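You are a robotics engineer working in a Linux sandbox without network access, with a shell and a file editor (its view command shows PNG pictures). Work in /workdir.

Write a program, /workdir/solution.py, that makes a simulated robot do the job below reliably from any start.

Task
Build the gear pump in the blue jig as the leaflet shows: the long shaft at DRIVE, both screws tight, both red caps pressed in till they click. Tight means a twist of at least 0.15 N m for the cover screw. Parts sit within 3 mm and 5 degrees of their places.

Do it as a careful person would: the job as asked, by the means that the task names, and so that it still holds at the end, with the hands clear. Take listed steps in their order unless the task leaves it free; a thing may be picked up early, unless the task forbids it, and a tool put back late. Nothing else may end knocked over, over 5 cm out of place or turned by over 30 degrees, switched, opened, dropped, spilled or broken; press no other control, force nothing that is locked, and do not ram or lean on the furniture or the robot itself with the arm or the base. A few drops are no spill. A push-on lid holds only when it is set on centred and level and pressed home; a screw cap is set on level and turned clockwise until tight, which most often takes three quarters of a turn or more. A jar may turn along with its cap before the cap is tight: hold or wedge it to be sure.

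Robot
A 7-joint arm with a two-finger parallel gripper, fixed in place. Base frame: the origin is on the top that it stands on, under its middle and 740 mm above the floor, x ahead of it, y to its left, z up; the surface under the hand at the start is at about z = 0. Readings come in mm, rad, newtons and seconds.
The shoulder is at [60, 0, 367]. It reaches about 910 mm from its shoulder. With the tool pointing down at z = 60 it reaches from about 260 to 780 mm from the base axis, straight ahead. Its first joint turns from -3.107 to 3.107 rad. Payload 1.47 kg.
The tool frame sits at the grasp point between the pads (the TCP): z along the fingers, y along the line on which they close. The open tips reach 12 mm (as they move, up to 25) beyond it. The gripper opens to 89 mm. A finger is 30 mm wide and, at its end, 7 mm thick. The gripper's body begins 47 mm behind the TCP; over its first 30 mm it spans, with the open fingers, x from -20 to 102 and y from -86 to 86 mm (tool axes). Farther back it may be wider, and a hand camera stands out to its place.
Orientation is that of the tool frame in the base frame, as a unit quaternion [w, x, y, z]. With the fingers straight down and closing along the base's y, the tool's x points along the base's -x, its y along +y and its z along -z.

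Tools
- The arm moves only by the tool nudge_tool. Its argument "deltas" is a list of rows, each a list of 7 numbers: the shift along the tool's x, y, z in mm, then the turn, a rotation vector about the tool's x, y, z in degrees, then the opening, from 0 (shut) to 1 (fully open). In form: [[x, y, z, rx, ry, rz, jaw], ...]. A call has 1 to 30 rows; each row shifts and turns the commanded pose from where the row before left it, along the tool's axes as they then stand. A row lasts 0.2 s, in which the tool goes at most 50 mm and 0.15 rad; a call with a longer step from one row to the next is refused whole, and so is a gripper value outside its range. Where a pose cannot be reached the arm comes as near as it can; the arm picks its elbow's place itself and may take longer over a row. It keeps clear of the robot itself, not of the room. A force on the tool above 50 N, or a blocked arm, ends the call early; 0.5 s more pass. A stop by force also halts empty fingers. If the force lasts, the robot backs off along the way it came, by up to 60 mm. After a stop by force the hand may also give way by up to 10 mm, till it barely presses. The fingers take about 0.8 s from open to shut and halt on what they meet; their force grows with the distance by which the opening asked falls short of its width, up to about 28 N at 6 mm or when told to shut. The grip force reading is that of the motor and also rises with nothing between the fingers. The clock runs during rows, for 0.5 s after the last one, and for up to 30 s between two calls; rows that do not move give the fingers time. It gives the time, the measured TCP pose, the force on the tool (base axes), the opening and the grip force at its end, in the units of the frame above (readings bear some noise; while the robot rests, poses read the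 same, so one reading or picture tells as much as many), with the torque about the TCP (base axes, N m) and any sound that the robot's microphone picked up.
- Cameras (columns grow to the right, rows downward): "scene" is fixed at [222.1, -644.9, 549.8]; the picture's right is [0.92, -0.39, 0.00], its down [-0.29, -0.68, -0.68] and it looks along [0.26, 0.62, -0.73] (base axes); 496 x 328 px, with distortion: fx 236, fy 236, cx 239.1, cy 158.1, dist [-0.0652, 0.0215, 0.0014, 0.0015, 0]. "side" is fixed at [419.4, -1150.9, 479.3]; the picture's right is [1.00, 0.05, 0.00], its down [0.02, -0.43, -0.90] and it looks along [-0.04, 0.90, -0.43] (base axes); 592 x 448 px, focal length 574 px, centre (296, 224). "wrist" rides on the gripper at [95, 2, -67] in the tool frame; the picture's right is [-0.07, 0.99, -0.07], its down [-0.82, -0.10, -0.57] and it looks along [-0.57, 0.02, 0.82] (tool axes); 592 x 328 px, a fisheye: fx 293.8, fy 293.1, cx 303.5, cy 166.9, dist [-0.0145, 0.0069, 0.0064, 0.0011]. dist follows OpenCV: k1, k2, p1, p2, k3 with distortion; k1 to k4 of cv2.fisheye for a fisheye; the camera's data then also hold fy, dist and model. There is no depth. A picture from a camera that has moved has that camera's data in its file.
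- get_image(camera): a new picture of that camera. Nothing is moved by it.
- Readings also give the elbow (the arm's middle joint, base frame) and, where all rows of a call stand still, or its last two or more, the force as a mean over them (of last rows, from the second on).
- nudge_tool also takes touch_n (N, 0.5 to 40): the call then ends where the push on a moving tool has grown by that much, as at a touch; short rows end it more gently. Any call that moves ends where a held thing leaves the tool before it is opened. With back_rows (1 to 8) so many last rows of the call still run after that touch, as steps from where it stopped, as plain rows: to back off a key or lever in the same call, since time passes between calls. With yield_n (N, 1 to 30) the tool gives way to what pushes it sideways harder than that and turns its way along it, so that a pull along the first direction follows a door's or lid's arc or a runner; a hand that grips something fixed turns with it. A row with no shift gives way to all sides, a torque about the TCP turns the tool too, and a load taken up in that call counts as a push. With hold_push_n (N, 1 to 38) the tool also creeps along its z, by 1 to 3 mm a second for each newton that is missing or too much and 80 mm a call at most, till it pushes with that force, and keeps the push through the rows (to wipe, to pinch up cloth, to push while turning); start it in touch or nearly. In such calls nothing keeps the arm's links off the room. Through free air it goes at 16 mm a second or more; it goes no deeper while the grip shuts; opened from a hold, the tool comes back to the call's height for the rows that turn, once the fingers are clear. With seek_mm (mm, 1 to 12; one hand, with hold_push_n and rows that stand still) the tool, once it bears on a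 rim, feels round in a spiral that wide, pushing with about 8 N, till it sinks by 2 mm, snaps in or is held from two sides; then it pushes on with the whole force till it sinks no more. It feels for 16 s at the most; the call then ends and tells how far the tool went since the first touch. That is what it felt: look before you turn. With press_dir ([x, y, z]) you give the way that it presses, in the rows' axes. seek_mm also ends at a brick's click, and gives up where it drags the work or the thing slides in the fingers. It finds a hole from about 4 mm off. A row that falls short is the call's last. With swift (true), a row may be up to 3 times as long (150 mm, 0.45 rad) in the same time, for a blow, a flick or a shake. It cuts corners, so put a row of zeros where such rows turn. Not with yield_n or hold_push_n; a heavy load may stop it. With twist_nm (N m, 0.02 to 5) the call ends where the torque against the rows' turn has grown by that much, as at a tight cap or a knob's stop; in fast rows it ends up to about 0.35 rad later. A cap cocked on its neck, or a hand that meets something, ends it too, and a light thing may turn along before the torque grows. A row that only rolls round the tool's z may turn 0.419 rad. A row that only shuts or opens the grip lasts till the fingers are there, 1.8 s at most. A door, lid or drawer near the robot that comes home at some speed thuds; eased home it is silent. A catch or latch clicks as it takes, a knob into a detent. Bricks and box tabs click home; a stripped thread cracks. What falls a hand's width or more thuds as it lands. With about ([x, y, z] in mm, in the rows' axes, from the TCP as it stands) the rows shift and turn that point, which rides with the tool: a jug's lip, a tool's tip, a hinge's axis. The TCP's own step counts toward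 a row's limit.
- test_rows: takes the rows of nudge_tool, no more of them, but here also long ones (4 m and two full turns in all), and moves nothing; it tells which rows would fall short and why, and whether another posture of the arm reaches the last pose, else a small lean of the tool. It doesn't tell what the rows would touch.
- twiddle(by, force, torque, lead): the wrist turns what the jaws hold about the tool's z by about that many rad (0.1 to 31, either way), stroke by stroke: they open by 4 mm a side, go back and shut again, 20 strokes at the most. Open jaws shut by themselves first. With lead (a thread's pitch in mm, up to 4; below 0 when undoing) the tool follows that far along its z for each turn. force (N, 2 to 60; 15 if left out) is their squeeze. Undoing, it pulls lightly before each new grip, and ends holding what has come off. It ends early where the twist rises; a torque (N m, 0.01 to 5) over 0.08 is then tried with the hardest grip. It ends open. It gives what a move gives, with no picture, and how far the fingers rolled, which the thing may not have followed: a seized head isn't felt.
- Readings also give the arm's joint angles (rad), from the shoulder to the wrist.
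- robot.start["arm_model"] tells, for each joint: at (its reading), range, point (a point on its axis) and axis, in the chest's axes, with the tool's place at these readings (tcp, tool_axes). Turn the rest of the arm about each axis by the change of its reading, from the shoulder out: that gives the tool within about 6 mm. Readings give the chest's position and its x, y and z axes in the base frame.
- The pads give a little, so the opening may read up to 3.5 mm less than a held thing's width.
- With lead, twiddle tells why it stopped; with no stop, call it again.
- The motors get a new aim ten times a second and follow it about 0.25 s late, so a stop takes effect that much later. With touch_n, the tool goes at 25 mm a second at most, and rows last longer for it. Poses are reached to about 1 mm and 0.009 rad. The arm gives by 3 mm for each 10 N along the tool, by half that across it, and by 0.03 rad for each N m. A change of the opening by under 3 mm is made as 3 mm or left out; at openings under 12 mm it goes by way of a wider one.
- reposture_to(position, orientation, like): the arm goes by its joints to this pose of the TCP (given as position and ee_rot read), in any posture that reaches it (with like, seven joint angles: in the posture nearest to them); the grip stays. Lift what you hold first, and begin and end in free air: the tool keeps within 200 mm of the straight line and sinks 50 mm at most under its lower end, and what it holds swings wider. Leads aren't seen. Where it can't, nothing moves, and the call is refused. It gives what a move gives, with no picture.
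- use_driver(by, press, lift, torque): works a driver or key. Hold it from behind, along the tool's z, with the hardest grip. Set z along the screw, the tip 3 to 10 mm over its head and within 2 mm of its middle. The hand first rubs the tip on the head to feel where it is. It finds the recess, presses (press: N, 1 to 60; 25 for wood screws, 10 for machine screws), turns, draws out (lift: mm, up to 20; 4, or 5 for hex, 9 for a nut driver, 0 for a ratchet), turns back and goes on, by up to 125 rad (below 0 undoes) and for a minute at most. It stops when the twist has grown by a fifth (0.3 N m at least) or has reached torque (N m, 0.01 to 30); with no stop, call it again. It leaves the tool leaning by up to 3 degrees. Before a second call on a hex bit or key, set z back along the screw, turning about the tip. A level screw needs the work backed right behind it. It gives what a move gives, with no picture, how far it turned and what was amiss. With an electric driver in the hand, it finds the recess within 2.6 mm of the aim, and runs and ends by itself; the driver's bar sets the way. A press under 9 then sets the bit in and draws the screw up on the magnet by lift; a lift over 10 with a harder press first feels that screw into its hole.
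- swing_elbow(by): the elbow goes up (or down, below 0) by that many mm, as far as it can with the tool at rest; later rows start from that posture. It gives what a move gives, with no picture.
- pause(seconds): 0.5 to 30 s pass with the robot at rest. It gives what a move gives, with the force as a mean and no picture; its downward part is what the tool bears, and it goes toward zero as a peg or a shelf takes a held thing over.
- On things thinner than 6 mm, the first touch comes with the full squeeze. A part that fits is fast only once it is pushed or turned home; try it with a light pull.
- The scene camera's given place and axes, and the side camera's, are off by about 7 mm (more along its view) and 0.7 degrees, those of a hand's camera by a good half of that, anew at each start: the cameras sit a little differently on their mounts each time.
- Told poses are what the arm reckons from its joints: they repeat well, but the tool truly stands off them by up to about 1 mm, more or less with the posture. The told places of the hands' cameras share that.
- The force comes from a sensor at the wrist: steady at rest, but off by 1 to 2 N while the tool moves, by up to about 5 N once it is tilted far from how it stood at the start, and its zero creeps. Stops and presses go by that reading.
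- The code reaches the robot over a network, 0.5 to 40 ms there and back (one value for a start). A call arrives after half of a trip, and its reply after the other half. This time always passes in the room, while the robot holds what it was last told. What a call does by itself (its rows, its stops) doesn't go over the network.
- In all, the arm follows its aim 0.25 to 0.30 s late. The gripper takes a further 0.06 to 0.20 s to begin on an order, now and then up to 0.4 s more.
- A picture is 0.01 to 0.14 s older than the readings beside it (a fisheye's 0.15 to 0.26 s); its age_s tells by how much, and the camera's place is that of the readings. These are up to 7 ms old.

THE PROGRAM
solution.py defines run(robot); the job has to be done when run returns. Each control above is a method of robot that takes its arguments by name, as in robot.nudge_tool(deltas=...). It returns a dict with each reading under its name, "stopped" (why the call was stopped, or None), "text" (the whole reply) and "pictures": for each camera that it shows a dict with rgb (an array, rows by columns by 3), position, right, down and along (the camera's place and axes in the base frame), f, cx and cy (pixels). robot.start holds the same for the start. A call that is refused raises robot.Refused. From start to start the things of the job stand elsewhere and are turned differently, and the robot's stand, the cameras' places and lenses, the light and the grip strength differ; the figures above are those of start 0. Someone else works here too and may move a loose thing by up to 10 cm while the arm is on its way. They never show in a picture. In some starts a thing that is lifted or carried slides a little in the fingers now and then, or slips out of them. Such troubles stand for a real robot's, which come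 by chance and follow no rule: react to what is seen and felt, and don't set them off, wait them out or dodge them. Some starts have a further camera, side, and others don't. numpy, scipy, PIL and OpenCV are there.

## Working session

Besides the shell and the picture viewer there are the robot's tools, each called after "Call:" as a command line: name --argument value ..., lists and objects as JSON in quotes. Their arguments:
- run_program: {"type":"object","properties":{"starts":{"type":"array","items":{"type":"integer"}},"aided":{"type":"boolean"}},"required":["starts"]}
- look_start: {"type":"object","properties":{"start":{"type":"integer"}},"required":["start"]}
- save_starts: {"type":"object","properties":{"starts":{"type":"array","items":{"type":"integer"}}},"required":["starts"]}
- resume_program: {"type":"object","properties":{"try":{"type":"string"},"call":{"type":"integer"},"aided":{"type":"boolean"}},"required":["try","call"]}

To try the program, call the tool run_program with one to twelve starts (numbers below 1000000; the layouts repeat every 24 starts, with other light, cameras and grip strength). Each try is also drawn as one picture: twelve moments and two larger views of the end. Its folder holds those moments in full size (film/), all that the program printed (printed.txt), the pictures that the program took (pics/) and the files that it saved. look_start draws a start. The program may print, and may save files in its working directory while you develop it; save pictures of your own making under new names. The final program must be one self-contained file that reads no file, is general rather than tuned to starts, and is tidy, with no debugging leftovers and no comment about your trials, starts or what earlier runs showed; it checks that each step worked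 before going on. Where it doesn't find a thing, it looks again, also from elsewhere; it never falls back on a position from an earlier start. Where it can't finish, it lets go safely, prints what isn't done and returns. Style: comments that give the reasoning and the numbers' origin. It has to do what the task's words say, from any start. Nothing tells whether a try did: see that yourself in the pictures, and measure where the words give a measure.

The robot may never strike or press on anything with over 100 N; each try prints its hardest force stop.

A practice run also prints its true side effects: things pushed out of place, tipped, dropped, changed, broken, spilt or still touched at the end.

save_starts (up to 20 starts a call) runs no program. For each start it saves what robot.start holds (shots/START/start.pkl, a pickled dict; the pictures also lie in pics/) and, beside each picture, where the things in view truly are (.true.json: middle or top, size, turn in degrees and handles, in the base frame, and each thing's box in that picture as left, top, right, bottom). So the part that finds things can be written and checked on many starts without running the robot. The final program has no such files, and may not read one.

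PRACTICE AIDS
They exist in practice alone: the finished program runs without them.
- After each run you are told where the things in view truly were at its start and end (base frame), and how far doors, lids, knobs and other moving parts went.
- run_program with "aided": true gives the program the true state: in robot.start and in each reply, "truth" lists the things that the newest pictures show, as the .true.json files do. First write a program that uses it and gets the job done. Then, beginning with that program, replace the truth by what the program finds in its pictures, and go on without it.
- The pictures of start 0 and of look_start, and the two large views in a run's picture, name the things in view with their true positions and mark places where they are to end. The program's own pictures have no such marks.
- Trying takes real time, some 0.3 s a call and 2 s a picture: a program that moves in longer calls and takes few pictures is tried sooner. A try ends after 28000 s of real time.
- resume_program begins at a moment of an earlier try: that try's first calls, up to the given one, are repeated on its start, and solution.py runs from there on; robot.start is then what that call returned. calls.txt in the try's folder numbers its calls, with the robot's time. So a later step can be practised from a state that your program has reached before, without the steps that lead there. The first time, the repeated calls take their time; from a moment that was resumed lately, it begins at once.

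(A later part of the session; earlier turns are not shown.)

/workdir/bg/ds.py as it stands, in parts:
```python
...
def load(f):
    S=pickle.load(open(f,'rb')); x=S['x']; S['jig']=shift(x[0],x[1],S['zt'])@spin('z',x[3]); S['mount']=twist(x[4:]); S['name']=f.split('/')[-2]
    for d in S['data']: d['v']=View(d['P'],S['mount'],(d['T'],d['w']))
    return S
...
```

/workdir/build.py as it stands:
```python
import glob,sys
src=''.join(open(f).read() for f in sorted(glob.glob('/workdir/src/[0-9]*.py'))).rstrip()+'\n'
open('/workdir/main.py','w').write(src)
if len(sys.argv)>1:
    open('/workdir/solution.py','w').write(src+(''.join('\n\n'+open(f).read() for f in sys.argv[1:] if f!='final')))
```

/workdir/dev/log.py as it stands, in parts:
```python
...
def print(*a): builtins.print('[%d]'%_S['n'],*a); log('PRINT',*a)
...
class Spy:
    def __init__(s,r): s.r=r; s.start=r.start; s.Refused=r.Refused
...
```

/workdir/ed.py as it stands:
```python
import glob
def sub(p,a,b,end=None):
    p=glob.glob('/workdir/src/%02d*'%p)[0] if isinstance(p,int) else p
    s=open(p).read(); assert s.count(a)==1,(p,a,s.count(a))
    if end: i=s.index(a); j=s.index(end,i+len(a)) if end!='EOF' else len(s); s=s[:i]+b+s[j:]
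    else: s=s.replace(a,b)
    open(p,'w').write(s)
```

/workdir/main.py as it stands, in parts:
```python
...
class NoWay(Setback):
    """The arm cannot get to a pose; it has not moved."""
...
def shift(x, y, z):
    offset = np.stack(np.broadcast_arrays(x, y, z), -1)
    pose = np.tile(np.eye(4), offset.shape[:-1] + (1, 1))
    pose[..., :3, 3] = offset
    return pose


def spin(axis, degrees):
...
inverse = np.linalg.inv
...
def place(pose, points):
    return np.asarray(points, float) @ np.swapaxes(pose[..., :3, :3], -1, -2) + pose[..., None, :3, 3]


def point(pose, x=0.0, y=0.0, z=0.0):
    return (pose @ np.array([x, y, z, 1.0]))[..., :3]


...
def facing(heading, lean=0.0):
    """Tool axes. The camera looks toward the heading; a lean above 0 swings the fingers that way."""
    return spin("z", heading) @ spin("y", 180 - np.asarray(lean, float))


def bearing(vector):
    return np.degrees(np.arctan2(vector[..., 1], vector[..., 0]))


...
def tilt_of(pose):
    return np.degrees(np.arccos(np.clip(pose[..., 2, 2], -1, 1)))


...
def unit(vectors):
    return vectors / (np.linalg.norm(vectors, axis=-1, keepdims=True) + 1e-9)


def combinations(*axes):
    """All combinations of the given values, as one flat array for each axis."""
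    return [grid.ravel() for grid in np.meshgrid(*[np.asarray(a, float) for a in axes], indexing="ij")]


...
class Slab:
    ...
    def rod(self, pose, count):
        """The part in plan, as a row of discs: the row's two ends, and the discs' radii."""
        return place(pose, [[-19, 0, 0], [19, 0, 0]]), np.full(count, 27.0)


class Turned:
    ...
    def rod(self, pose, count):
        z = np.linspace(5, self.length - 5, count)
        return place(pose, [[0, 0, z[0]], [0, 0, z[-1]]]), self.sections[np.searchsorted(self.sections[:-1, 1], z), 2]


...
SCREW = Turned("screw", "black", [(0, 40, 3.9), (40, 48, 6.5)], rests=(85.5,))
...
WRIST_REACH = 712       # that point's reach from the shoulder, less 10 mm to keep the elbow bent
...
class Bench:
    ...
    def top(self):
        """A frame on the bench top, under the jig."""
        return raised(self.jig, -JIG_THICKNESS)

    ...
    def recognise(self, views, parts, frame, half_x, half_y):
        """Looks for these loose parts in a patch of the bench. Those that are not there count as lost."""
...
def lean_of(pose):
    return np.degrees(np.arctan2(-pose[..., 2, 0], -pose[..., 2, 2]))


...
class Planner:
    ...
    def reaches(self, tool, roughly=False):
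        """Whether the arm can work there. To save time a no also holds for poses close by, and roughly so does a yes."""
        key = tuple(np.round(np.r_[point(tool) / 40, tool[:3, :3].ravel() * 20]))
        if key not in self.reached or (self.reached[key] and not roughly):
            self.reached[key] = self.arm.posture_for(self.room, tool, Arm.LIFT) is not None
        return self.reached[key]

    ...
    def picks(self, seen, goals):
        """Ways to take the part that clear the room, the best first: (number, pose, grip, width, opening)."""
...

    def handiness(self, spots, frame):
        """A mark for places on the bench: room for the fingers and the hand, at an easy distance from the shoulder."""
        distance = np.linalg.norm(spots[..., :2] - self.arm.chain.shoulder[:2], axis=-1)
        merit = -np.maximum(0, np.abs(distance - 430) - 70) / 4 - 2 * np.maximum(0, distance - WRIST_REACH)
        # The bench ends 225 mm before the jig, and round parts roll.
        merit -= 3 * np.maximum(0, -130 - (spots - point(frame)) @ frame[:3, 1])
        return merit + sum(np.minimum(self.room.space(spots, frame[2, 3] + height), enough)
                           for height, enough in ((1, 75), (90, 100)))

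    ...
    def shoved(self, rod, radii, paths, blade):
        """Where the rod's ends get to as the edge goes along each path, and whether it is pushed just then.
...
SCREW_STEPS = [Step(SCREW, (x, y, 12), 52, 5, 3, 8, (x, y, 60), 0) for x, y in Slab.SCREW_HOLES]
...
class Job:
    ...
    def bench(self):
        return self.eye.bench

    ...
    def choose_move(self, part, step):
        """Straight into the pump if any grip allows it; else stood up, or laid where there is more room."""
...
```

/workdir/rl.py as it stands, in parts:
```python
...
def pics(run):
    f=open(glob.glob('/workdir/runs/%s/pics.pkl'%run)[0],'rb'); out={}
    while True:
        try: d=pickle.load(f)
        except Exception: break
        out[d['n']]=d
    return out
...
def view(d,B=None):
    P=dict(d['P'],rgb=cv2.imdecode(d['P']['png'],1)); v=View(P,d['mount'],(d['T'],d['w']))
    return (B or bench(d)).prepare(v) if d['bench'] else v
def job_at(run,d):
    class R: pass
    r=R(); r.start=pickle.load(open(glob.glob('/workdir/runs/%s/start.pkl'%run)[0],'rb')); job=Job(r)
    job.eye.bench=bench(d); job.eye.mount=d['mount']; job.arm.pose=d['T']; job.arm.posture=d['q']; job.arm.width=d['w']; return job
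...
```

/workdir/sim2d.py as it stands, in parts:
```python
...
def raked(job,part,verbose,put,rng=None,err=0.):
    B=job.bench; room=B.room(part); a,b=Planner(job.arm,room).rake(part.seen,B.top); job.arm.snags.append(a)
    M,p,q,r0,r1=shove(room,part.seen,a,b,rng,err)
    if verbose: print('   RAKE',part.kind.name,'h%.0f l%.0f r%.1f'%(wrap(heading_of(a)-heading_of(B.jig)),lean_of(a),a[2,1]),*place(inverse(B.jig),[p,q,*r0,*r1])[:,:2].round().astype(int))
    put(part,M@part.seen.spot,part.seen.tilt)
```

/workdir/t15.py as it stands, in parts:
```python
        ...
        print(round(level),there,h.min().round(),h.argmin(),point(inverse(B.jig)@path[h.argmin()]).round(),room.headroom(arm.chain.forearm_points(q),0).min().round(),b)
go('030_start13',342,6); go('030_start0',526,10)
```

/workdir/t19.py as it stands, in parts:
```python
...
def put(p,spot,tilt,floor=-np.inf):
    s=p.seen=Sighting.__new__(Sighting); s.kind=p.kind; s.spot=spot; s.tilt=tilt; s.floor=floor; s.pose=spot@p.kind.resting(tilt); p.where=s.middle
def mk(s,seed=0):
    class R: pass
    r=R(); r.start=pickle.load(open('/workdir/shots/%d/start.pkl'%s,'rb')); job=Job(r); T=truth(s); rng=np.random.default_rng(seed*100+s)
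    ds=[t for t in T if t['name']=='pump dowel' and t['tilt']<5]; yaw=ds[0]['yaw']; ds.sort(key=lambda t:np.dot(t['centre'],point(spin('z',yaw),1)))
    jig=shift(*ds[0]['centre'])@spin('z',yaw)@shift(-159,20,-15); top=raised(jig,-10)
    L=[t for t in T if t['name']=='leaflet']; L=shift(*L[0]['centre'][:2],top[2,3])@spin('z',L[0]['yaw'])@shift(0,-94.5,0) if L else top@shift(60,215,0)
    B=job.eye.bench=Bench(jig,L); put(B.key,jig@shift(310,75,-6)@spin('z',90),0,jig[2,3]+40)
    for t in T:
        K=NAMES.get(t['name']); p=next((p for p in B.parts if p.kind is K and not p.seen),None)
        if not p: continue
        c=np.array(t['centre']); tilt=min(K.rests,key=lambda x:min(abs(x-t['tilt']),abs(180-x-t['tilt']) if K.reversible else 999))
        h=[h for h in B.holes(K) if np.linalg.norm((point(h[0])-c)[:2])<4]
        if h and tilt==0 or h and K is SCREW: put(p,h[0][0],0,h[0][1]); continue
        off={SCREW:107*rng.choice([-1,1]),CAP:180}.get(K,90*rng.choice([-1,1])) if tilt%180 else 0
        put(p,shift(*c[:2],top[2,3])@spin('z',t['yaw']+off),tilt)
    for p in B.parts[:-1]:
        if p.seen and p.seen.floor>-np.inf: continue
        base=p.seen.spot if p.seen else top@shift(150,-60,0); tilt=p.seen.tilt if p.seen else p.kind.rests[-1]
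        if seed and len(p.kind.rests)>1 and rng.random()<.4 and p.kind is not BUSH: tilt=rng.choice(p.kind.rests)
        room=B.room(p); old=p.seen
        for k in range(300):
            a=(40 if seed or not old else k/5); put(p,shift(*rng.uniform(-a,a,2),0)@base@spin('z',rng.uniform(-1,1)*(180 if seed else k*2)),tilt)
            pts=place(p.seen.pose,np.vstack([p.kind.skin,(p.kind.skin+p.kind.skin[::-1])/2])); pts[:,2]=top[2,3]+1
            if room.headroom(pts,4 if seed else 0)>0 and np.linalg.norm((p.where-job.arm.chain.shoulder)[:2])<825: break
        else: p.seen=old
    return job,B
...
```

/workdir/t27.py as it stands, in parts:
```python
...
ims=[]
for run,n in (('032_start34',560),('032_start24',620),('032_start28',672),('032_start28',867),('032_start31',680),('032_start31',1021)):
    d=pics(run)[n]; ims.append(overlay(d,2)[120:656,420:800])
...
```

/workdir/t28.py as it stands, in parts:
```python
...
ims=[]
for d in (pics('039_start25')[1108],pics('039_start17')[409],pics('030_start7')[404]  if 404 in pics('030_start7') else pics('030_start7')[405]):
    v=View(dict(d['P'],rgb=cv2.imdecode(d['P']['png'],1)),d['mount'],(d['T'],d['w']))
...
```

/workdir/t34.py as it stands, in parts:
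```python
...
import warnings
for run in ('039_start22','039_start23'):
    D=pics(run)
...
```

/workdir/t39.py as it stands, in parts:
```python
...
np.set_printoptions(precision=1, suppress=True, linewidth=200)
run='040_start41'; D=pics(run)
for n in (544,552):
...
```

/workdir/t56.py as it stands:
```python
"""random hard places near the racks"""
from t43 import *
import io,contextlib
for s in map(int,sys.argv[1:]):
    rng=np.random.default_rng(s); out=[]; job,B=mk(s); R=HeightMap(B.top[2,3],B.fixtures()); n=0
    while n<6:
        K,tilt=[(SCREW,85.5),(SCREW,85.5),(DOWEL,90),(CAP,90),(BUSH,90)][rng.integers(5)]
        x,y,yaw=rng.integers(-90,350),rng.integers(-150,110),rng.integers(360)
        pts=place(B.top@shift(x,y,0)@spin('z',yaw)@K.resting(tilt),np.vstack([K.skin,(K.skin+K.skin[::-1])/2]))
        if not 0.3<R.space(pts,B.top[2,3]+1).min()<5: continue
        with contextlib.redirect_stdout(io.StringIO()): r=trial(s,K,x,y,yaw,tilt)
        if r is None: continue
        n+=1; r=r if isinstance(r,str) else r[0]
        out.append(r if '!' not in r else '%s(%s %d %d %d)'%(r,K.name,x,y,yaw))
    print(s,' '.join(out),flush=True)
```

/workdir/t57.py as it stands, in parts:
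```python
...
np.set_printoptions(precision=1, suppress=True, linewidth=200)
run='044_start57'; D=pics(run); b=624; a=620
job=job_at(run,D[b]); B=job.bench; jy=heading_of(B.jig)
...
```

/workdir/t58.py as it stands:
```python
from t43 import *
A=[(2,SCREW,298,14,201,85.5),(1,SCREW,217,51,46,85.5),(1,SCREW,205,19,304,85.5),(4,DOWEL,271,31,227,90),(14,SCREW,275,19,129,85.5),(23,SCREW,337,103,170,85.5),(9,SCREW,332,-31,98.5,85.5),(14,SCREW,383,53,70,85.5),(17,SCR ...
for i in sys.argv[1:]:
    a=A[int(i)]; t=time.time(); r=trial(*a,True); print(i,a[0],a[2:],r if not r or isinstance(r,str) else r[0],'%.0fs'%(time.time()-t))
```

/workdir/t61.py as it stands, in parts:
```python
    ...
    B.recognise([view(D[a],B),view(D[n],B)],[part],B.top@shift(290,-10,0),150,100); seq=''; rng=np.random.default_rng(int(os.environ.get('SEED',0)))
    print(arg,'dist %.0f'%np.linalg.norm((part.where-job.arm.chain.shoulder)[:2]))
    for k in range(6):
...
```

```bash
cd /workdir && cat ds.py | head -12; cat > t62.py <<'EOF'
"""collect recorded hard screws"""
from t19 import *
C=[('032_start28',501,264,22),('044_start52',544,264,22),('030_start7',595,308,22),('046_start60',565,355,28),('032_start36',550,355,28),('039_start14',552,395,12),('040_start38',589,395,12),('039_start22',573,252,9),('040_start46',468,252,9),('046_start69',539,308,-43),('039_start45',527,308,-43),('040_start41',531,228,-77),('044_start57',608,332,-31),('030_start1',512,252,115)]
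out=[]
for run,n,x,y in C:
    try: D=pics(run)
    except Exception as e: print(run,'no pics'); continue
    a=max(k for k in D if k<n); job=job_at(run,D[n]); B=job.bench
    part=min((p for p in B.parts if p.kind is SCREW and p.seat is None),key=lambda p:np.linalg.norm(p.where-point(B.top,x,y)) if p.seen else 30)
    B.recognise([view(D[a],B),view(D[n],B)],[part],B.top@shift(x,y,0),100,100); s=part.seen
    print(run,place(inverse(B.jig)@s.pose,[[0,0,0],[0,0,48]])[:,:2].round().ravel(),'dist %.0f'%np.linalg.norm((part.where-job.arm.chain.shoulder)[:2]),'shoulder',point(inverse(B.jig),*job.arm.chain.shoulder).round(),'move',bool(job.choose_move(part,SCREW_STEPS[1])))
    d=dict(D[n]); d.pop('P'); out.append((run,d,B.parts.index(part),s.spot,s.tilt))
pickle.dump(out,open('v/hard.pkl','wb'))
EOF
python3 t62.py
```

```text
import pickle,glob,numpy as np,cv2
from main import *
np.set_printoptions(precision=2, suppress=True, linewidth=160)
SETS=sorted(glob.glob('/workdir/runs/01[89]_start*/set.pkl')+glob.glob('/workdir/runs/02[0]_start*/set.pkl'))
def load(f):
    S=pickle.load(open(f,'rb')); x=S['x']; S['jig']=shift(x[0],x[1],S['zt'])@spin('z',x[3]); S['mount']=twist(x[4:]); S['name']=f.split('/')[-2]
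    for d in S['data']: d['v']=View(d['P'],S['mount'],(d['T'],d['w']))
    return S
def gam(rgb,g=0.7): return (255*(rgb/255.)**g).astype(np.uint8)
def save(name,rgb): cv2.imwrite('/workdir/v/'+name,np.ascontiguousarray(rgb[...,::-1]))

def draw(v,kind,pose,size=160,extra=None):
032_start28 [249.  41. 279.   4.] dist 709 shoulder [-444.    3.  363.] move False
044_start52 [249.  40. 280.   3.] dist 710 shoulder [-445.    4.  364.] move False
030_start7 [287.  10. 329.  34.] dist 799 shoulder [-492.   28.  358.] move False
046_start60 [332.  24. 379.  32.] dist 787 shoulder [-430.  -28.  367.] move False
032_start36 [332.  24. 379.  31.] dist 787 shoulder [-430.  -28.  366.] move False
039_start14 [383.  33. 407.  -9.] dist 822 shoulder [-427.   26.  365.] move False
040_start38 [383.  33. 407.  -8.] dist 823 shoulder [-428.   26.  366.] move False
039_start22 [275.  17. 229.   2.] dist 615 shoulder [-359.  -58.  359.] move False
040_start46 [275.  17. 229.   2.] dist 615 shoulder [-359.  -58.  359.] move False
046_start69 [332. -39. 285. -48.] dist 736 shoulder [-411.  108.  357.] move False
039_start45 [332. -39. 285. -48.] dist 735 shoulder [-411.  108.  357.] move False
040_start41 [251. -83. 205. -71.] dist 725 shoulder [-495.  -29.  365.] move False
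044_start57 [335. -55. 328.  -7.] dist 804 shoulder [-472.  -13.  358.] move False
030_start1 [228. 112. 276. 119.] dist 672 shoulder [-410.   -0.  365.] move True
```

```bash
cd /workdir && cat > t63.py <<'EOF'
"""recorded hard screws under the fine shove model; args: case numbers. OLD=dir uses an older planner"""
from t19 import *
import main,textwrap
if os.environ.get('OLD'):
    s=open('v/%s/08_grips.py'%os.environ['OLD']).read(); ns=dict(vars(main)); exec(s,ns)
    for n in ('rake','shoved','handiness'): setattr(Planner,n,getattr(ns['Planner'],n))
H=pickle.load(open('v/hard.pkl','rb')); V=int(os.environ.get('V',0)); N=int(os.environ.get('N',3))
for i in map(int,sys.argv[1:]):
    run,d,k,spot,tilt=H[i]; res=[]; t=time.time()
    for seed in range(N):
        job=job_at(run,d); part=job.bench.parts[k]; rng=np.random.default_rng(seed); seq=''
        put(part,shift(*rng.normal(0,.4,2),0)@spot@spin('z',rng.normal(0,1)),tilt)
        for n in range(8):
            try:
                if job.choose_move(part,SCREW_STEPS[1]): seq+='M'; break
                raked(job,part,V,put,rng,.7); seq+='R'
            except Setback as e:
                seq+='!'
                if seq[-2:]=='!!': break
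        res.append(seq)
    print(i,run,res,'%.0fs'%(time.time()-t),flush=True)
EOF
OLD=src_bak7 N=2 ./par t63.py 1 2 3 6 8 9 11 12; echo; N=2 ./par t63.py 1 2 3 6 8 9 11 12
```

```text
1 044_start52 ['M', 'RM'] 3s
3 046_start60 ['R!!', 'R!!'] 7s
8 040_start46 ['RM', 'RM'] 6s
11 040_start41 ['RM', 'RM'] 4s
2 030_start7 ['!!', '!!'] 4s
6 040_start38 ['RRRM', 'RM'] 8s
9 046_start69 ['RM', 'RM'] 5s
12 044_start57 ['RM', 'RM'] 5s

1 044_start52 ['M', 'RM'] 4s
3 046_start60 ['R!!', 'RRM'] 11s
8 040_start46 ['RM', 'RM'] 10s
11 040_start41 ['RRRM', 'RRRRM'] 36s
2 030_start7 ['!!', '!!'] 7s
6 040_start38 ['RRM', 'RM'] 7s
9 046_start69 ['RM', 'RM'] 8s
12 044_start57 ['RRM', 'RRM'] 10s
```

```bash
cd /workdir && for r in 030_start7 032_start31 044_start55; do grep -h "RECOGNISE" runs/$r/log.txt | head -1 | tr ';' '\n' | grep screw | tr '\n' ' '; echo; done; cat > e1.py <<'EOF'
from ed import sub
sub(8,'''        merit = -np.maximum(0, np.abs(distance - 430) - 70) / 4 - 2 * np.maximum(0, distance - WRIST_REACH)
''','''        merit = -np.maximum(0, np.abs(distance - 430) - 70) / 4
        # Beyond the wrist's reach the hand has to lean, and 100 mm farther out it cannot get behind a part.
        merit -= 0.75 * np.maximum(0, distance - WRIST_REACH) + 3 * np.maximum(0, distance - WRIST_REACH - 100)
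''')
sub(8,"            paths, gains, before = self.strokes(","            paths, poses, gains, before = self.strokes(")
sub(8,'''                        options.append((cost, tools[0], tools[won.argmax()]))
''','''                        options.append((cost, tools[0], tools[won.argmax()], poses[k, first + won.argmax()]))
        # Of the best few that end differently, one after which the part can be taken comes first.
        strokes, ends = [], []
        for cost, start, stop, pose in sorted(options, key=lambda option: option[0]):
            end = place(pose, seen.kind.skin)
            if (np.isfinite(cost) and len(ends) < 12 and all(np.abs(end - other).max() > 12 for other in ends)
                    and self.reaches(start) and self.reaches(stop)):
                if any(self.reaches(part @ grip) for _, part, grip, _, _ in self.picks(seen.kind, pose, pose, False)):
                    return start, stop
                strokes.append((start, stop))
                ends.append(end)
        if not strokes:
            self.arm.snags.clear()      # with nothing else left, what has failed gets another chance
            raise NoWay("the fingers can neither take the part nor shove it")
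        return strokes[0]

''',"    def strokes(")
sub(8,"        Also returns what each has gained step by step, and the step at which it meets the part.","        Also returns the part's pose and the gain after each step, and the step at which the part is met.")
sub(8,'''        return paths[order], gains[order], met[order].argmax(1)
''','''        starts, ends = np.moveaxis(rods[order], 2, 0)
        poses = (shift(*np.moveaxis(starts, -1, 0)) @ spin("z", bearing(ends - starts) - bearing(rod[1] - rod[0]))
                 @ shift(*-rod[0]) @ seen.pose)
        return paths[order], poses, gains[order], met[order].argmax(1)
''')
sub(8,'''    def picks(self, seen, goals):
        """Ways to take the part that clear the room, the best first: (number, pose, grip, width, opening)."""
        kind, tilt = seen.kind, tilt_of(seen.pose)
''','''    def picks(self, kind, start, goal, to_insert):
        """Ways to take the part that clear the room, the best first: (number, pose, grip, width, opening)."""
        tilt = tilt_of(start)
''')
sub(8,'''        poses = [seen.pose]
''','''        poses = [start]
''')
sub(8,"poses.append(seen.pose @ shift","poses.append(start @ shift")
sub(8,"hold.fit_to_insert or not goals.step","hold.fit_to_insert or not to_insert")
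sub(8,"lean_of(goals.poses[0] @ spin","lean_of(goal @ spin")
sub(8,"in self.picks(seen, goals):","in self.picks(seen.kind, seen.pose, goals.poses[0], bool(goals.step)):")
EOF
PYTHONPATH=. python3 e1.py; python3 build.py dev/log.py; V=1 N=2 ./par t63.py 1 2 3 6 8 9 11 12
```

```text
 screw [237.9  27.5  -4.2] T85 ev6.1  screw [306.2  21.9  -4.2] T86 ev5.3 
 screw [306.8  25.   -4.2] T85 ev6.8  screw [238.5  30.   -4.2] T85 ev6.4 
 screw [307.   24.9  -4.2] T85 ev7.0  screw [238.2  30.   -4.2] T86 ev6.4 
   RAKE screw h120 l0 r-0.5 [300  23] [187  23] [252  37] [276   8] [164  39] [180   5]
1 044_start52 ['M', 'RM'] 4s
   RAKE screw h-135 l-40 r0.0 [317  29] [371  29] [337  25] [374  31] [350   4] [383  22]
   RAKE screw h-135 l-40 r0.0 [315  30] [369  30] [336  25] [374  31] [350   4] [383  23]
3 046_start60 ['RM', 'RM'] 5s
   RAKE screw h-150 l-40 r0.0 [296  19] [173  19] [270  15] [234   3] [259   5] [221   2]
   RAKE screw h105 l0 r-0.5 [296  23] [174  23] [270  16] [234   4] [158  39] [165   2]
8 040_start46 ['RM', 'RM'] 10s
   RAKE screw h135 l0 r-0.3 [179 -62] [218 -62] [247 -82] [210 -72] [267 -81] [229 -81]
   RAKE screw h90 l0 r-0.3 [266 -57] [223 -68] [267 -81] [229 -81] [249 -85] [212 -84]
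   RAKE screw h-90 l0 r0.3 [265 -71] [247 -66] [249 -85] [212 -84] [236 -76] [198 -81]
   RAKE screw h120 l0 r-0.3 [259 -65] [158 -65] [236 -76] [198 -81] [156 -84] [130 -56]
   RAKE screw h135 l0 r-0.3 [177 -63] [213 -63] [246 -82] [210 -72] [262 -82] [224 -81]
   RAKE screw h90 l0 r-0.3 [255 -59] [217 -69] [262 -82] [224 -81] [248 -85] [210 -84]
   RAKE screw h105 l0 r0.0 [179 -67] [200 -67] [248 -85] [210 -84] [252 -80] [214 -83]
   RAKE screw h-90 l0 r0.3 [274 -70] [176 -70] [252 -80] [214 -83] [164 -69] [129 -83]
11 040_start41 ['RRRRM', 'RRRRM'] 33s
2 030_start7 ['!!', '!!'] 8s
   RAKE screw h-150 l-55 r0.0 [406  32] [354 -59] [385  29] [405  -4] [357   6] [351 -31]
   RAKE screw h-135 l-40 r0.0 [363  34] [330 -87] [357   6] [351 -31] [312 -85] [ 339 -111]
   RAKE screw h-150 l-55 r0.0 [405  32] [352 -59] [385  29] [404  -4] [336 -56] [357 -87]
6 040_start38 ['RRM', 'RM'] 8s
   RAKE screw h-75 l0 r0.5 [359 -44] [288 -63] [327 -40] [290 -47] [277 -66] [244 -47]
   RAKE screw h-75 l0 r0.5 [358 -43] [286 -62] [327 -39] [290 -47] [275 -67] [245 -45]
9 046_start69 ['RM', 'RM'] 8s
   RAKE screw h-165 l-40 r0.0 [359 -38] [325 -57] [335 -50] [329 -12] [313 -50] [336 -20]
   RAKE screw h105 l0 r-0.5 [335 -66] [318 -61] [313 -50] [336 -20] [306 -46] [340 -30]
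   RAKE screw h-165 l-40 r0.0 [357 -37] [323 -57] [335 -49] [329 -12] [309 -52] [335 -25]
   RAKE screw h180 l-40 r0.0 [335 -64] [306 -56] [309 -52] [335 -25] [302 -45] [338 -33]
12 044_start57 ['RRM', 'RRM'] 11s
```

```bash
cd /workdir && W=150 ./ev 044_start55 480 640 | grep -E "screw" | grep -vE "TAMP|LOWERED" | head -8; cat > e1.py <<'EOF'
from ed import sub
sub(8,'''    # The shut fingertips shove with their long''','''    # The shut fingertips shove with their long or their short edge on the bench. For each, half the size of their
    # section at a lying part's height, and the hands that lay it along x.
    BLADES = {(15, 6): facing(0) @ spin("x", [0, 16, -16, 30, -30, 44, -44]), (7, 6): facing(90, [-22, -38, -55, 22, 36])}

''',"    def __init__(self, arm, room):")
sub(8,"points[:, 2].min() + 0.1].mean(0)) @ hand","points[:, 2].min() + 5, :2].mean(0), -points[:, 2].min()) @ hand")
sub(8,'''        reach = np.linalg.norm(rod[1] - rod[0]) / 2 + half
        side, way, aside = combinations((-90, 90), range(-45, 46, 15), np.arange(-reach, reach + 1, 2.5))
        paths = place(shift(*rod.mean(0)) @ spin("z", heading + side + way) @ shift(0, aside, 0),''','''        reach = np.linalg.norm(rod[1] - rod[0]) / 2 + max(half)
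        way, aside = combinations(range(0, 360, 15), np.arange(-reach, reach + 1, 2.5))
        paths = place(shift(*rod.mean(0)) @ spin("z", heading + way) @ shift(0, aside, 0),''')
sub(8,'''paths, point(spin("z", heading), half))''','''paths, spin("z", heading)[:3, :2], np.array(half))''')
sub(8,'''    def shoved(self, rod, radii, paths, blade):''','''    def shoved(self, rod, radii, paths, axes, half):
        """Where the rod's ends get to as a box goes along each path, and whether it is pushed just then.

        The rod drags on its two ends. The box has those axes and half sizes.
        """
''',"        rods, length, history")
sub(8,'''            gaps -= np.clip(gaps @ blade / (blade @ blade), -1, 1)[..., None] * blade
            depths = np.maximum(0, radii + 2 - np''','''            gaps -= np.clip(gaps @ axes, -half, half) @ axes.T
            depths = np.maximum(0, radii - np''')
sub(8,"Paths for an edge of that heading and half length,","Paths for a blade of that heading and half size,")
EOF
PYTHONPATH=. python3 e1.py; python3 build.py dev/log.py; V=1 N=2 ./par t63.py 1 2 3 6 8 9 11 12
```

```text
 515 687.2 RECOGNISE 2 views 2s screw [307.4 24.7 -4.2] T85 ev7.0; hex key [310.1 74.7 52.] T-0 ev9.6
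 515 687.2 MOVE screw 0s seat=None pick h-151 l-41 place h-166 l-41 w7.8 open12.5 short-0.0 [9.8 -0. 37.6] [-43.2 114.1 -6.1]
 543 726.3 RECOGNISE 2 views 1s screw [-19.6 119.9 -4.2] T85 ev7.4
 543 726.3 MOVE screw 1s seat=(-33, 16, 12) pick h-165 l-6 place h170 l-91 w13.0 open23.0 short7.8 [4. 0. 20.] [-32.9 16.1 17.]
Traceback (most recent call last):
  File "/workdir/t63.py", line 16, in <module>
    raked(job,part,V,put,rng,.7); seq+='R'
    ~~~~~^^^^^^^^^^^^^^^^^^^^^^^
  File "/workdir/sim2d.py", line 24, in raked
    B=job.bench; room=B.room(part); a,b=Planner(job.arm,room).rake(part.seen,B.top); job.arm.snags.append(a)
                                        ~~~~~~~~~~~~~~~~~~~~~~~~~~^^^^^^^^^^^^^^^^^
  File "/workdir/main.py", line 1901, in rake
    cost = 3 * self.awkwardness(tools[0]) + 12 * abs(hand[2, 1]) - half / 2 - won.max()
                                                                   ~~~~~^~~
TypeError: unsupported operand type(s) for /: 'tuple' and 'int'
Traceback (most recent call last):
  File "/workdir/t63.py", line 16, in <module>
    raked(job,part,V,put,rng,.7); seq+='R'
    ~~~~~^^^^^^^^^^^^^^^^^^^^^^^
  File "/workdir/sim2d.py", line 24, in raked
    B=job.bench; room=B.room(part); a,b=Planner(job.arm,room).rake(part.seen,B.top); job.arm.snags.append(a)
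                                        ~~~~~~~~~~~~~~~~~~~~~~~~~~^^^^^^^^^^^^^^^^^
  File "/workdir/main.py", line 1901, in rake
    cost = 3 * self.awkwardness(tools[0]) + 12 * abs(hand[2, 1]) - half / 2 - won.max()
                                                                   ~~~~~^~~
TypeError: unsupported operand type(s) for /: 'tuple' and 'int'
```

```bash
cd /workdir && cat > e1.py <<'EOF'
from ed import sub
sub(8,"- half / 2 - won.max()","- half[0] / 2 - won.max()")
sub(8,"np.minimum(np.linalg.norm(rods - rod, axis=-1).mean(-1), 15) / 4)","2.5 * np.minimum(np.linalg.norm(rods - rod, axis=-1).mean(-1), 12) - 10)")
sub(8,"unit(gaps[each, depths.argmax(1)])","unit(gaps[each, depths.argmax(1)] + 0.1 * ahead)")
EOF
PYTHONPATH=. python3 e1.py; python3 build.py dev/log.py; V=1 N=2 ./par t63.py 1 2 3 6 8 9 11 12
```

```text
   RAKE screw h120 l0 r-0.5 [302  25] [185  25] [252  37] [276   8] [164  39] [180   5]
1 044_start52 ['M', 'RM'] 8s
   RAKE screw h-135 l-38 r0.0 [318  30] [368  30] [337  25] [374  31] [350   4] [382  24]
   RAKE screw h-135 l-38 r0.0 [316  30] [372  30] [336  25] [374  31] [350   4] [383  21]
3 046_start60 ['RM', 'RM'] 9s
   RAKE screw h180 l0 r-0.3 [299  16] [172  16] [270  15] [234   3] [154  39] [153   2]
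   RAKE screw h180 l0 r-0.3 [297  16] [170  16] [270  16] [234   4] [152  39] [151   2]
8 040_start46 ['RM', 'RM'] 21s
   RAKE screw h-180 l0 r0.0 [184 -70] [204 -65] [247 -82] [210 -72] [256 -84] [226 -61]
   RAKE screw h-180 l0 r0.0 [183 -69] [203 -64] [246 -82] [210 -72] [255 -84] [224 -62]
11 040_start41 ['RM', 'RM'] 15s
   RAKE screw h120 l0 r-0.5 [275  29] [298  23] [291  13] [324  32] [305   0] [332  27]
   RAKE screw h120 l0 r-0.5 [274  29] [297  23] [291  13] [324  32] [305   3] [332  29]
2 030_start7 ['R!!', 'R!!'] 21s
   RAKE screw h-150 l-55 r0.0 [405  33] [354 -57] [385  29] [405  -4] [356   7] [350 -31]
   RAKE screw h-135 l-38 r0.0 [364  30] [332 -88] [356   7] [350 -31] [324 -36] [319 -73]
   RAKE screw h-150 l-55 r0.0 [405  29] [354 -58] [385  29] [404  -4] [338 -54] [357 -86]
6 040_start38 ['RRM', 'RM'] 13s
   RAKE screw h105 l0 r-0.5 [360 -44] [277 -66] [327 -40] [290 -47] [267 -72] [241 -44]
   RAKE screw h105 l0 r-0.5 [359 -44] [276 -66] [327 -39] [290 -47] [266 -73] [242 -43]
9 046_start69 ['RM', 'RM'] 15s
   RAKE screw h-90 l0 r0.5 [343 -74] [332 -53] [335 -50] [329 -12] [336 -34] [326   3]
   RAKE screw h-90 l0 r0.5 [341 -77] [328 -54] [335 -49] [329 -12] [324 -35] [329   3]
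12 044_start57 ['RM', 'RM'] 10s
```

```bash
cd /workdir && sed -i "s/('030_start1',512,252,115)\]/('030_start1',512,252,115),('044_start55',515,307,25)]/" t62.py && python3 t62.py | tail -1 && V=1 N=8 ./par t63.py 14 13; ./par t58.py 0 1 2 3 4 5 7 8 9 | grep -v RAKE
```

```text
044_start55 [287.  13. 328.  36.] dist 799 shoulder [-491.   24.  358.] move True
14 044_start55 ['M', 'M', 'M', 'M', 'M', 'M', 'M', 'M'] 3s
13 030_start1 ['M', 'M', 'M', 'M', 'M', 'M', 'M', 'M'] 3s
0 2 (298, 14, 201, 85.5) RRM 12s
2 1 (205, 19, 304, 85.5) RRRRRRRRRR!!loop 78s
4 14 (275, 19, 129, 85.5) RM 9s
7 14 (383, 53, 70, 85.5) !! 3s
9 1 (266, -58, 42, 90) RM 10s
1 1 (217, 51, 46, 85.5) RM 10s
3 4 (271, 31, 227, 90) !! 5s
5 23 (337, 103, 170, 85.5) RM 5s
8 17 (228.2, -77, 168, 85.5) RM 7s
```

```bash
cd /workdir && python3 t58.py 2 | head -6; time ./par t56.py 0 1 2 4 5 6 7 8 9 10 11 12 13 14 15 16 17 18 19 20 22 23
```

```text
   RAKE screw h-90 l0 r0.0 [246  13] [208  13] [194  35] [216   3] [199  39] [194   1]
   RAKE screw h135 l0 r-0.3 [220  23] [210  33] [199  39] [194   1] [189  39] [210   7]
   RAKE screw h75 l0 r0.0 [229  27] [211  16] [189  39] [210   7] [200  39] [193   1]
   RAKE screw h30 l22 r0.0 [215  20] [207  33] [200  39] [193   1] [189  39] [208   7]
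   RAKE screw h-105 l0 r0.5 [233  27] [213  15] [189  39] [208   7] [199  39] [195   2]
   RAKE screw h-180 l0 r-0.5 [221  30] [211  36] [199  39] [195   2] [189  44] [199   7]
0 M RM M M RM M
2 M M RRM M M M
5 M RM M M M M
7 M M M RM M M
9 M M M M M M
11 M M M RM M M
13 M RM M M M M
15 M M M M RM RRRM
17 RM M M RM M RM
19 M M M M M M
22 M M M M M M
1 M RM M M M RRRRRRRRRR!!loop(screw 205 19 304)
4 M RM RM !!(dowel 271 31 227) M M
6 M M M M M M
8 M M M M M M
10 M M M M M M
12 M M M M RM M
14 RM M M M M M
16 M M M M M RM
18 M M M RM RM M
20 M M M M M RM
23 M M RM M M M
real	3m56.480s
user	6m53.918s
sys	0m0.846s
```

```bash
cd /workdir && cat > e1.py <<'EOF'
from ed import sub
sub(8,'''                if any(self.reaches(part @ grip) for _, part, grip, _, _ in self.picks(seen.kind, pose, pose, False)):
''','''                if any(opening > width + 4.9 and self.reaches(part @ grip)
                       for _, part, grip, width, opening in self.picks(seen.kind, pose, pose, False)):
''')
sub(8,"one after which the part can be taken comes first.","one after which the fingers fit round the part with ease comes first.")
EOF
PYTHONPATH=. python3 e1.py; python3 build.py dev/log.py; ./par t58.py 2 0 | tail -14;  N=3 ./par t63.py 1 3 6 8 9 11 12
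```

```text
   RAKE screw h-90 l0 r0.0 [246  13] [208  13] [194  35] [216   3] [199  39] [194   1]
   RAKE screw h135 l0 r-0.3 [220  23] [210  33] [199  39] [194   1] [189  39] [210   7]
   RAKE screw h75 l0 r0.0 [229  27] [211  16] [189  39] [210   7] [200  39] [193   1]
   RAKE screw h30 l22 r0.0 [215  20] [207  33] [200  39] [193   1] [189  39] [208   7]
   RAKE screw h-105 l0 r0.5 [233  27] [213  15] [189  39] [208   7] [199  39] [195   2]
   RAKE screw h-180 l0 r-0.5 [221  30] [211  36] [199  39] [195   2] [189  44] [199   7]
   RAKE screw h-105 l0 r0.0 [217  34] [208  19] [189  44] [198   7] [201  37] [191   1]
   RAKE screw h-180 l0 r0.0 [222  24] [212  34] [201  37] [191   1] [190  39] [200   2]
   RAKE screw h60 l0 r0.0 [225  17] [211  17] [190  39] [200   2] [201  38] [191   1]
   RAKE screw h-45 l0 r0.0 [221  21] [211  31] [201  38] [191   1] [189  40] [209   8]
2 1 (205, 19, 304, 85.5) RRRRRRRRRR!!loop 79s
   RAKE screw h75 l22 r0.0 [286  31] [301  22] [316  21] [280   7] [327  12] [291   2]
   RAKE screw h45 l22 r0.0 [344   0] [325  19] [327  12] [291   2] [317  26] [288   2]
0 2 (298, 14, 201, 85.5) RRM 13s
1 044_start52 ['M', 'RM', 'RM'] 16s
6 040_start38 ['RRM', 'RM', 'RM'] 17s
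9 046_start69 ['RM', 'RM', 'RM'] 24s
12 044_start57 ['RM', 'RM', 'RM'] 14s
3 046_start60 ['RM', 'RM', 'RM'] 14s
8 040_start46 ['RM', 'RM', 'RM'] 33s
11 040_start41 ['RM', 'RM', 'RM'] 25s
```

```bash
cd /workdir && cat t60.py | head -30; python3 t60.py bush 046 | cut -c1-200 | head -24; W=200 ./ev 046_start70 560 900 | grep -vE "TURN|PUMP" | head -30
```

```text
import glob,re,sys
for r in sorted(sum((glob.glob('runs/%s_start*'%x) for x in sys.argv[2:]),[])):
    L=open(r+'/log.txt').read().splitlines(); cur=None; outs=[]
    for l in L:
        if ' MOVE ' in l:
            cur=None
            if 'MOVE '+sys.argv[1] in l and 'seat=None' not in l: cur=[]; z0=None; outs.append(cur)
        elif cur is not None:
            m=re.search(r'\[([^\]]*)\] F \[([^\]]*)\]',l)
            if not m: continue
            z=float(m.group(1).split()[2]); f=float(m.group(2).split()[2])
            if 'grasp/jaws' in l: z0=z+28
            if z0 and '/lower/' in l and ('stopped' in l or ('ease' in l and f>4.5)): cur.append(('|%.1f'%(z0-z)) if 'feel' in l else '%.1f@%.0f'%(z0-z,f))
            if z0 and 'let_go/jaws' in l: cur.append('go%.1f'%(z0-z))
            if 'tamp/press' in l and (not cur[-1].startswith('T')) and z<45.5: cur.append('T%.0f'%f)
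    print(r[5:8],r[14:],' ## '.join(' '.join(c[:12]) for c in outs[:3]))
046 60 |1.2 1.3@7 1.4@13 |1.4 1.3@6 1.5@13 |0.3 2.0@6 3.7@9 3.9@16 go3.6 T20 ## |1.6 1.6@7 1.7@14 |1.7 1.8@6 3.5@10 3.8@15 go3.8 T27
046 62 |1.4 2.2@8 3.9@9 4.0@14 go4.0 T24 ## |1.5 2.0@6 3.7@11 4.2@12 5.5@12 go5.6 T16
046 63 |1.1 1.6@6 3.7@9 4.0@15 go4.0 T21 ## |1.6 2.1@7 3.7@10 4.0@14 go3.5 T25
046 64 |1.4 1.8@7 1.9@16 |1.7 1.8@7 1.9@14 |0.2 0.6@7 2.3@13 5.4@10 go27.3 ## |1.6 1.6@8 1.7@14 |1.6 1.6@8 1.7@14 |0.3 1.5@6 2.5@12 4.8@13 5.4@14 go5.5 ## 
046 65 |1.9 2.1@8 3.7@9 3.8@13 go3.8 T21 ## |-0.6 -0.6@7 1.6@10 1.7@14 |-0.9 -0.9@6 1.6@12 1.6@11 1.7@14 |-0.1 -0.1@7 1.8@11 ## |1.0 1.7@6 3.9@9 3.9@14 go4.4 T24
046 66 |1.0 1.7@6 3.8@9 4.1@15 go4.2 T19 ## |1.4 3.1@5 4.6@10 go4.9 T13
046 67 |2.0 2.3@6 4.0@8 4.5@13 5.7@12 go5.8 T16 ## |0.6 1.5@6 3.5@9 5.7@11 go5.8 T13
046 68 |1.5 1.5@8 3.5@7 3.5@14 go4.7 T19 ## |1.6 1.7@7 4.1@9 4.2@13 go5.2 T20
046 69 |1.6 1.7@7 3.7@9 3.7@12 go4.6 T23 ## |2.1 1.9@7 4.3@8 4.6@13 5.5@13 go5.7 T16
046 70 |1.4 1.5@9 1.7@13 |1.5 1.6@5 3.5@10 3.6@14 go3.7 T21 ## |1.4 2.7@6 3.7@10 4.1@12 5.6@10 go5.7 T15
 560 825.3 RECOGNISE 2 views 1s screw [213.4 6.7 -4.2] T86 ev2.7
 560 825.3 MOVE screw 0s seat=None pick h-83 l0 place h-113 l0 w48.0 open53.0 short-0.0 [-11. 23.9 16.2] [-22. -120.7 -6.1]
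 586 862.9 RECOGNISE 2 views 1s screw [0.5 -132.6 -4.2] T85 ev7.1
 586 862.9 MOVE screw 1s seat=(-33, 16, 12) pick h-22 l1 place h-40 l-84 w13.0 open23.0 short19.4 [-4. 0. 19.5] [-33. 16.1 17.]
 605 889.3 LOWERED screw calls 6 off [-0.2 -0. -0.3 -0.3 -0.2 -0.1]
 612 902.3 TAMP screw 4.7
 620 913.8 TAMP screw 4.7
 628 925.2 TAMP screw 4.7
 641 940.5 RECOGNISE 2 views 2s hex key [309.8 74.8 52.] T-0 ev10.0
 684 1018.7 FELT [-0.3 -0.1 -4.6]
 744 1137.5 FELT [-0.5 0.1 -24.9]
 744 1137.5 PRINT tightening the screws: the key has slid in the fingers and is taken anew
 755 1152.8 STOWED depth 7.8 [-0.2 -0.4 -0.7]
 761 1163.9 TAMP screw 1.1
 768 1173.6 TAMP screw 4.7
 780 1185.2 RECOGNISE 2 views 2s hex key [307.5 72.5 52.] T-0 ev10.1
 788 1194.9 RECOGNISE 2 views 2s hex key [307.7 72.7 52.] T-0 ev10.0
 876 1369.8 FELT [0.1 -0.4 -3.7]
 899 1408.0 FELT [0.1 -0.6 -6.6]
```

```bash
cd /workdir && W=140 ./lg 046_start70 730 757 | sed 's/tighten_screws\///; s/T [-0-9. ]* w/w/' | cut -c1-115; W=200 ./ev 046_start70 900 1200 | grep -vE "TURN|PUMP" | head -8; n=$(grep STOWED runs/046_start70/log.txt | tail -1 | awk '{print $1}'); W=140 ./lg 046_start70 $((n-12)) $((n+2)) | sed 's/tighten_screws\///; s/T [-0-9. ]* w/w/' | cut -c1-115; sed -n '/^class Key/,/^DRIVE_X/p' src/02_parts.py; grep PIC runs/046_start70/log.txt | awk '$1>630{printf "%s ",$1}'
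```

```text
 730 1117.6 drive/tighten/search/feel_tip [61. 0.1 185.3] F [-0.2 -0.4 -1.1] w 18.9 
 731 1119.0 drive/tighten/search/feel_tip [58.7 -0.5 186.1] F [-0.3 -0.3 -0.8] w 18.5 
 732 1120.3 drive/tighten/search/feel_tip [56.4 -0.4 185.9] F [-0.2 -0.4 -0.9] w 18.5 
 733 1121.7 drive/tighten/search/feel_tip [55.1 0.1 185.7] F [-0.1 -0.3 -0.9] w 18.5 
 734 1123.1 drive/tighten/search/feel_tip [53.1 -0.8 185.4] F [0. -0.4 -0.8] w 18.5 
 735 1124.4 drive/tighten/search/feel_tip [50.7 -0.5 186.3] F [-0.1 -0.4 -0.9] w 18.5 
 736 1125.8 drive/tighten/search/feel_tip [47.8 -0.4 185.3] F [-0.5 -0.4 -1.] w 18.5 
 737 1127.2 drive/tighten/search/feel_tip [47.1 -0.8 186.3] F [-0.2 -0.3 -0.9] w 18.5 
 738 1128.5 drive/tighten/search/feel_tip [45.3 -0.3 185.] F [-0.2 -0.5 -1.] w 18.5 
 739 1129.9 drive/tighten/search/feel_tip [43.1 -0.2 186.1] F [-0.3 -0.4 -0.9] w 18.5 
 740 1131.2 drive/tighten/search/feel_tip [40.4 -0.5 185.8] F [-0.2 -0.2 -0.9] w 18.5 
 741 1132.6 drive/tighten/search/feel_tip [38.9 -0.9 185.8] F [0.5 -0.6 -0.8] w 18.5 
 742 1134.0 drive/tighten/search/feel_tip [36.4 -0.3 185.2] F [0.4 -0.1 -0.6] w 18.5 
 743 1135.3 drive/tighten/search/feel_tip [34.6 -0.6 186.2] F [0.6 -0.6 -0.5] w 18.5 
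 744 1137.5 drive/tighten/search/feel_tip [54. -0.7 208.9] F [-0.3 -0.5 -0.7] w 18.5 
 744 1137.5 FELT [-0.5 0.1 -24.9]
 744 1137.5 PRINT tightening the screws: the key has slid in the fingers and is taken anew
 745 1139.7 fit/clear_hand/stow_key/hover/travel/cross [309.7 74.9 196.7] F [-0.4 -0.2 -1.] w 18.5 
 746 1140.7 fit/clear_hand/stow_key/hover/travel [309.9 73.9 196.9] F [-0.1 -0.4 -1.] w 18.5 
 747 1141.9 fit/clear_hand/stow_key/stow/set_down/swing [310.4 75.3 197.5] F [-0.7 -0.3 -0.9] w 18.5 
 748 1143.4 fit/clear_hand/stow_key/stow/set_down/feel [310. 75.4 185.8] F [0. -0.4 -0.8] w 18.5 
 749 1144.3 fit/clear_hand/stow_key/stow/set_down/settle [310.6 74.1 186.7] F [-0.3 -0.3 -0.9] w 18.5 
 750 1145.3 fit/clear_hand/stow_key/stow/set_down/settle [309.9 75. 186.1] F [-0.3 -0.4 -0.9] w 18.5 
 751 1147.6 fit/clear_hand/stow_key/stow/set_down/feel [310. 75.2 168.3] F [-0.4 -0.2 0.4] w 18.5 
 752 1148.6 fit/clear_hand/stow_key/stow [310.2 74.8 168.3] F [-0.5 -0.7 1.8] w 18.5 
 753 1149.7 fit/clear_hand/stow_key/stow/feel [310. 74.8 168.3] F [-0.8 -0.4 0.8] w 18.5 stopped in row 3:
 754 1150.8 fit/clear_hand/stow_key/stow/press/ease [310.2 75. 168.3] F [-0.2 0. 8.] w 18.5 
 755 1152.8 fit/clear_hand/stow_key/stow/press/ease [310.8 74.6 169.4] F [-0.2 -0.4 -0.7] w 18.5 
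 755 1152.8 STOWED depth 7.8 [-0.2 -0.4 -0.7]
 756 1154.7 fit/clear_hand/stow_key/let_go/jaws [310. 74.3 169.3] F [-0.2 -0.1 -0.3] w 39.2 
 757 1156.3 fit/clear_hand/stow_key/let_go [310.4 74.4 214.2] F [-0.3 -0.3 -0.4] w 39.2 
 953 1517.4 STOWED depth 45.9 [-1.4 -0.1 1.8]
 960 1528.9 TAMP screw -0.1
 964 1536.2 TAMP screw -0.4
 973 1545.0 RECOGNISE 2 views 2s hex key [310.8 74.9 52.] T-0 ev10.1
 982 1557.8 RECOGNISE 2 views 1s cap [119. -0.3 -2.] T90 ev4.4
 982 1557.8 MOVE cap 1s seat=None pick h139 l0 place h94 l0 w20.0 open30.0 short-0.0 [5. -10. 18.] [-10. -130.8 -2.]
1004 1591.2 RECOGNISE 2 views 1s cap [0.7 -131.6 -2.] T90 ev4.6
1004 1591.2 MOVE cap 1s seat=(0, -17.4, 44) pick h-175 l-1 place h-80 l-91 w16.0 open26.0 short0.7 [-4. 0. 18.1] [-0.6 -16.8 45.3]
 941 1499.9 drive/tighten/lift_off/turn [-34.1 15.5 173.3] F [-0.4 -0.3 4.1] w 18.1 
 941 1499.9 TURN -2 yaw -128 depth 4.4 twist -0.02 F [-0.4 -0.3 4.1] tip [-0. 0.2] head [-33.5 15.4 59.5] 
 942 1501.0 drive/tighten/lift_off [-34.6 15.4 178.5] F [-0.4 -0.4 -0.9] w 18.1 
 943 1502.2 drive/tighten/lift_off/rise [-34.8 15.5 186.6] F [-0.3 -0.7 -0.9] w 18.1 
 944 1503.4 stow_key/hover/travel/glide [-35. 14.2 193.1] F [-0.5 -0.5 -1.3] w 18.1 
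 945 1506.0 stow_key/hover/travel/cross [309.2 75.1 193.6] F [-0.3 -0.7 -0.6] w 18.1 
 946 1506.9 stow_key/hover/travel [308.9 75.4 177.1] F [-0.1 -0.4 -0.8] w 18.1 
 947 1508.1 stow_key/stow/set_down/swing [308.9 75.1 178.1] F [-0.2 -0.4 -0.8] w 18.1 
 948 1509.4 stow_key/stow/set_down/feel [309.7 75.4 167.] F [-0.4 -0.4 -0.7] w 18.1 
 949 1510.4 stow_key/stow/set_down/settle [309.6 75.4 166.8] F [-0.3 -0.7 -0.8] w 18.1 
 950 1511.3 stow_key/stow/set_down/settle [308.6 74.8 167.8] F [0. -0.4 -1.] w 18.1 
 951 1513.7 stow_key/stow/set_down/feel [309.4 75. 148.] F [-0.5 -0.6 -0.9] w 18.1 
 952 1514.7 stow_key/stow [309. 76.1 147.8] F [-0.5 -0.4 -1.] w 18.1 
 953 1517.4 stow_key/stow/feel [310. 74.7 112.3] F [-1.4 -0.1 1.8] w 18.1 
 953 1517.4 STOWED depth 45.9 [-1.4 -0.1 1.8]
 954 1518.6 stow_key/let_go/jaws [310.1 74.6 111.3] F [-0.4 -0.5 -0.4] w 38.9 
 955 1520.1 stow_key/let_go [310. 74.6 156.1] F [-0.3 -0.5 -0.3] w 38.9 
class Key(Turned):
    """The hex key: a shaft, a neck and, along its y, a 72 x 18 x 18 handle with all its edges bevelled."""
    period = 180
    HANDLE = 107        # the height of the handle's middle
    CORNERS = np.vstack([np.stack(combinations(*3 * [(-1, 1)]), -1) * half
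                         for half in ((9, 30.7, 3.7), (3.7, 36, 3.7), (3.7, 30.7, 9))]) + [0, 0, HANDLE]

    def __init__(self):
        super().__init__("hex key", "yellow", [(0, 88, 3.1), (88, 98, 7), (98, 116, 9)], rests=(87, 180))
        self.skin = np.vstack([self.skin[:48], self.CORNERS])

    def edges(self, eye, held=False):
        """The handle's outline and the end of the shaft."""
        rays = (self.CORNERS - eye) @ np.linalg.svd([eye - [0, 0, self.HANDLE]])[2].T
        hull = cv2.convexHull((rays[:, 1:] / rays[:, :1]).astype(np.float32), returnPoints=False)
        end, _, *flanks = self.section_edges(eye, False, 0, 44, self.sections[0, 2])
        return np.vstack([sides(self.CORNERS[hull.ravel()], 0.5, 2.5), end] + flanks)

    def swatches(self, eye):
        return {self.material: block((0, 0), (-30, 30), (self.HANDLE, self.HANDLE), 8)}

    def yaws(self, tilt):
        return super().yaws(tilt) if tilt else np.arange(0, self.period, 5.0)


DRIVE_X = -12.5         # where the drive shaft stands; the idler's is opposite
632 636 641 765 772 776 780 784 788 969 973 977 982 986 1000 1004 1010 1021 1033 1037 1049 1072 1075 1079 1084 1095 1116 
```

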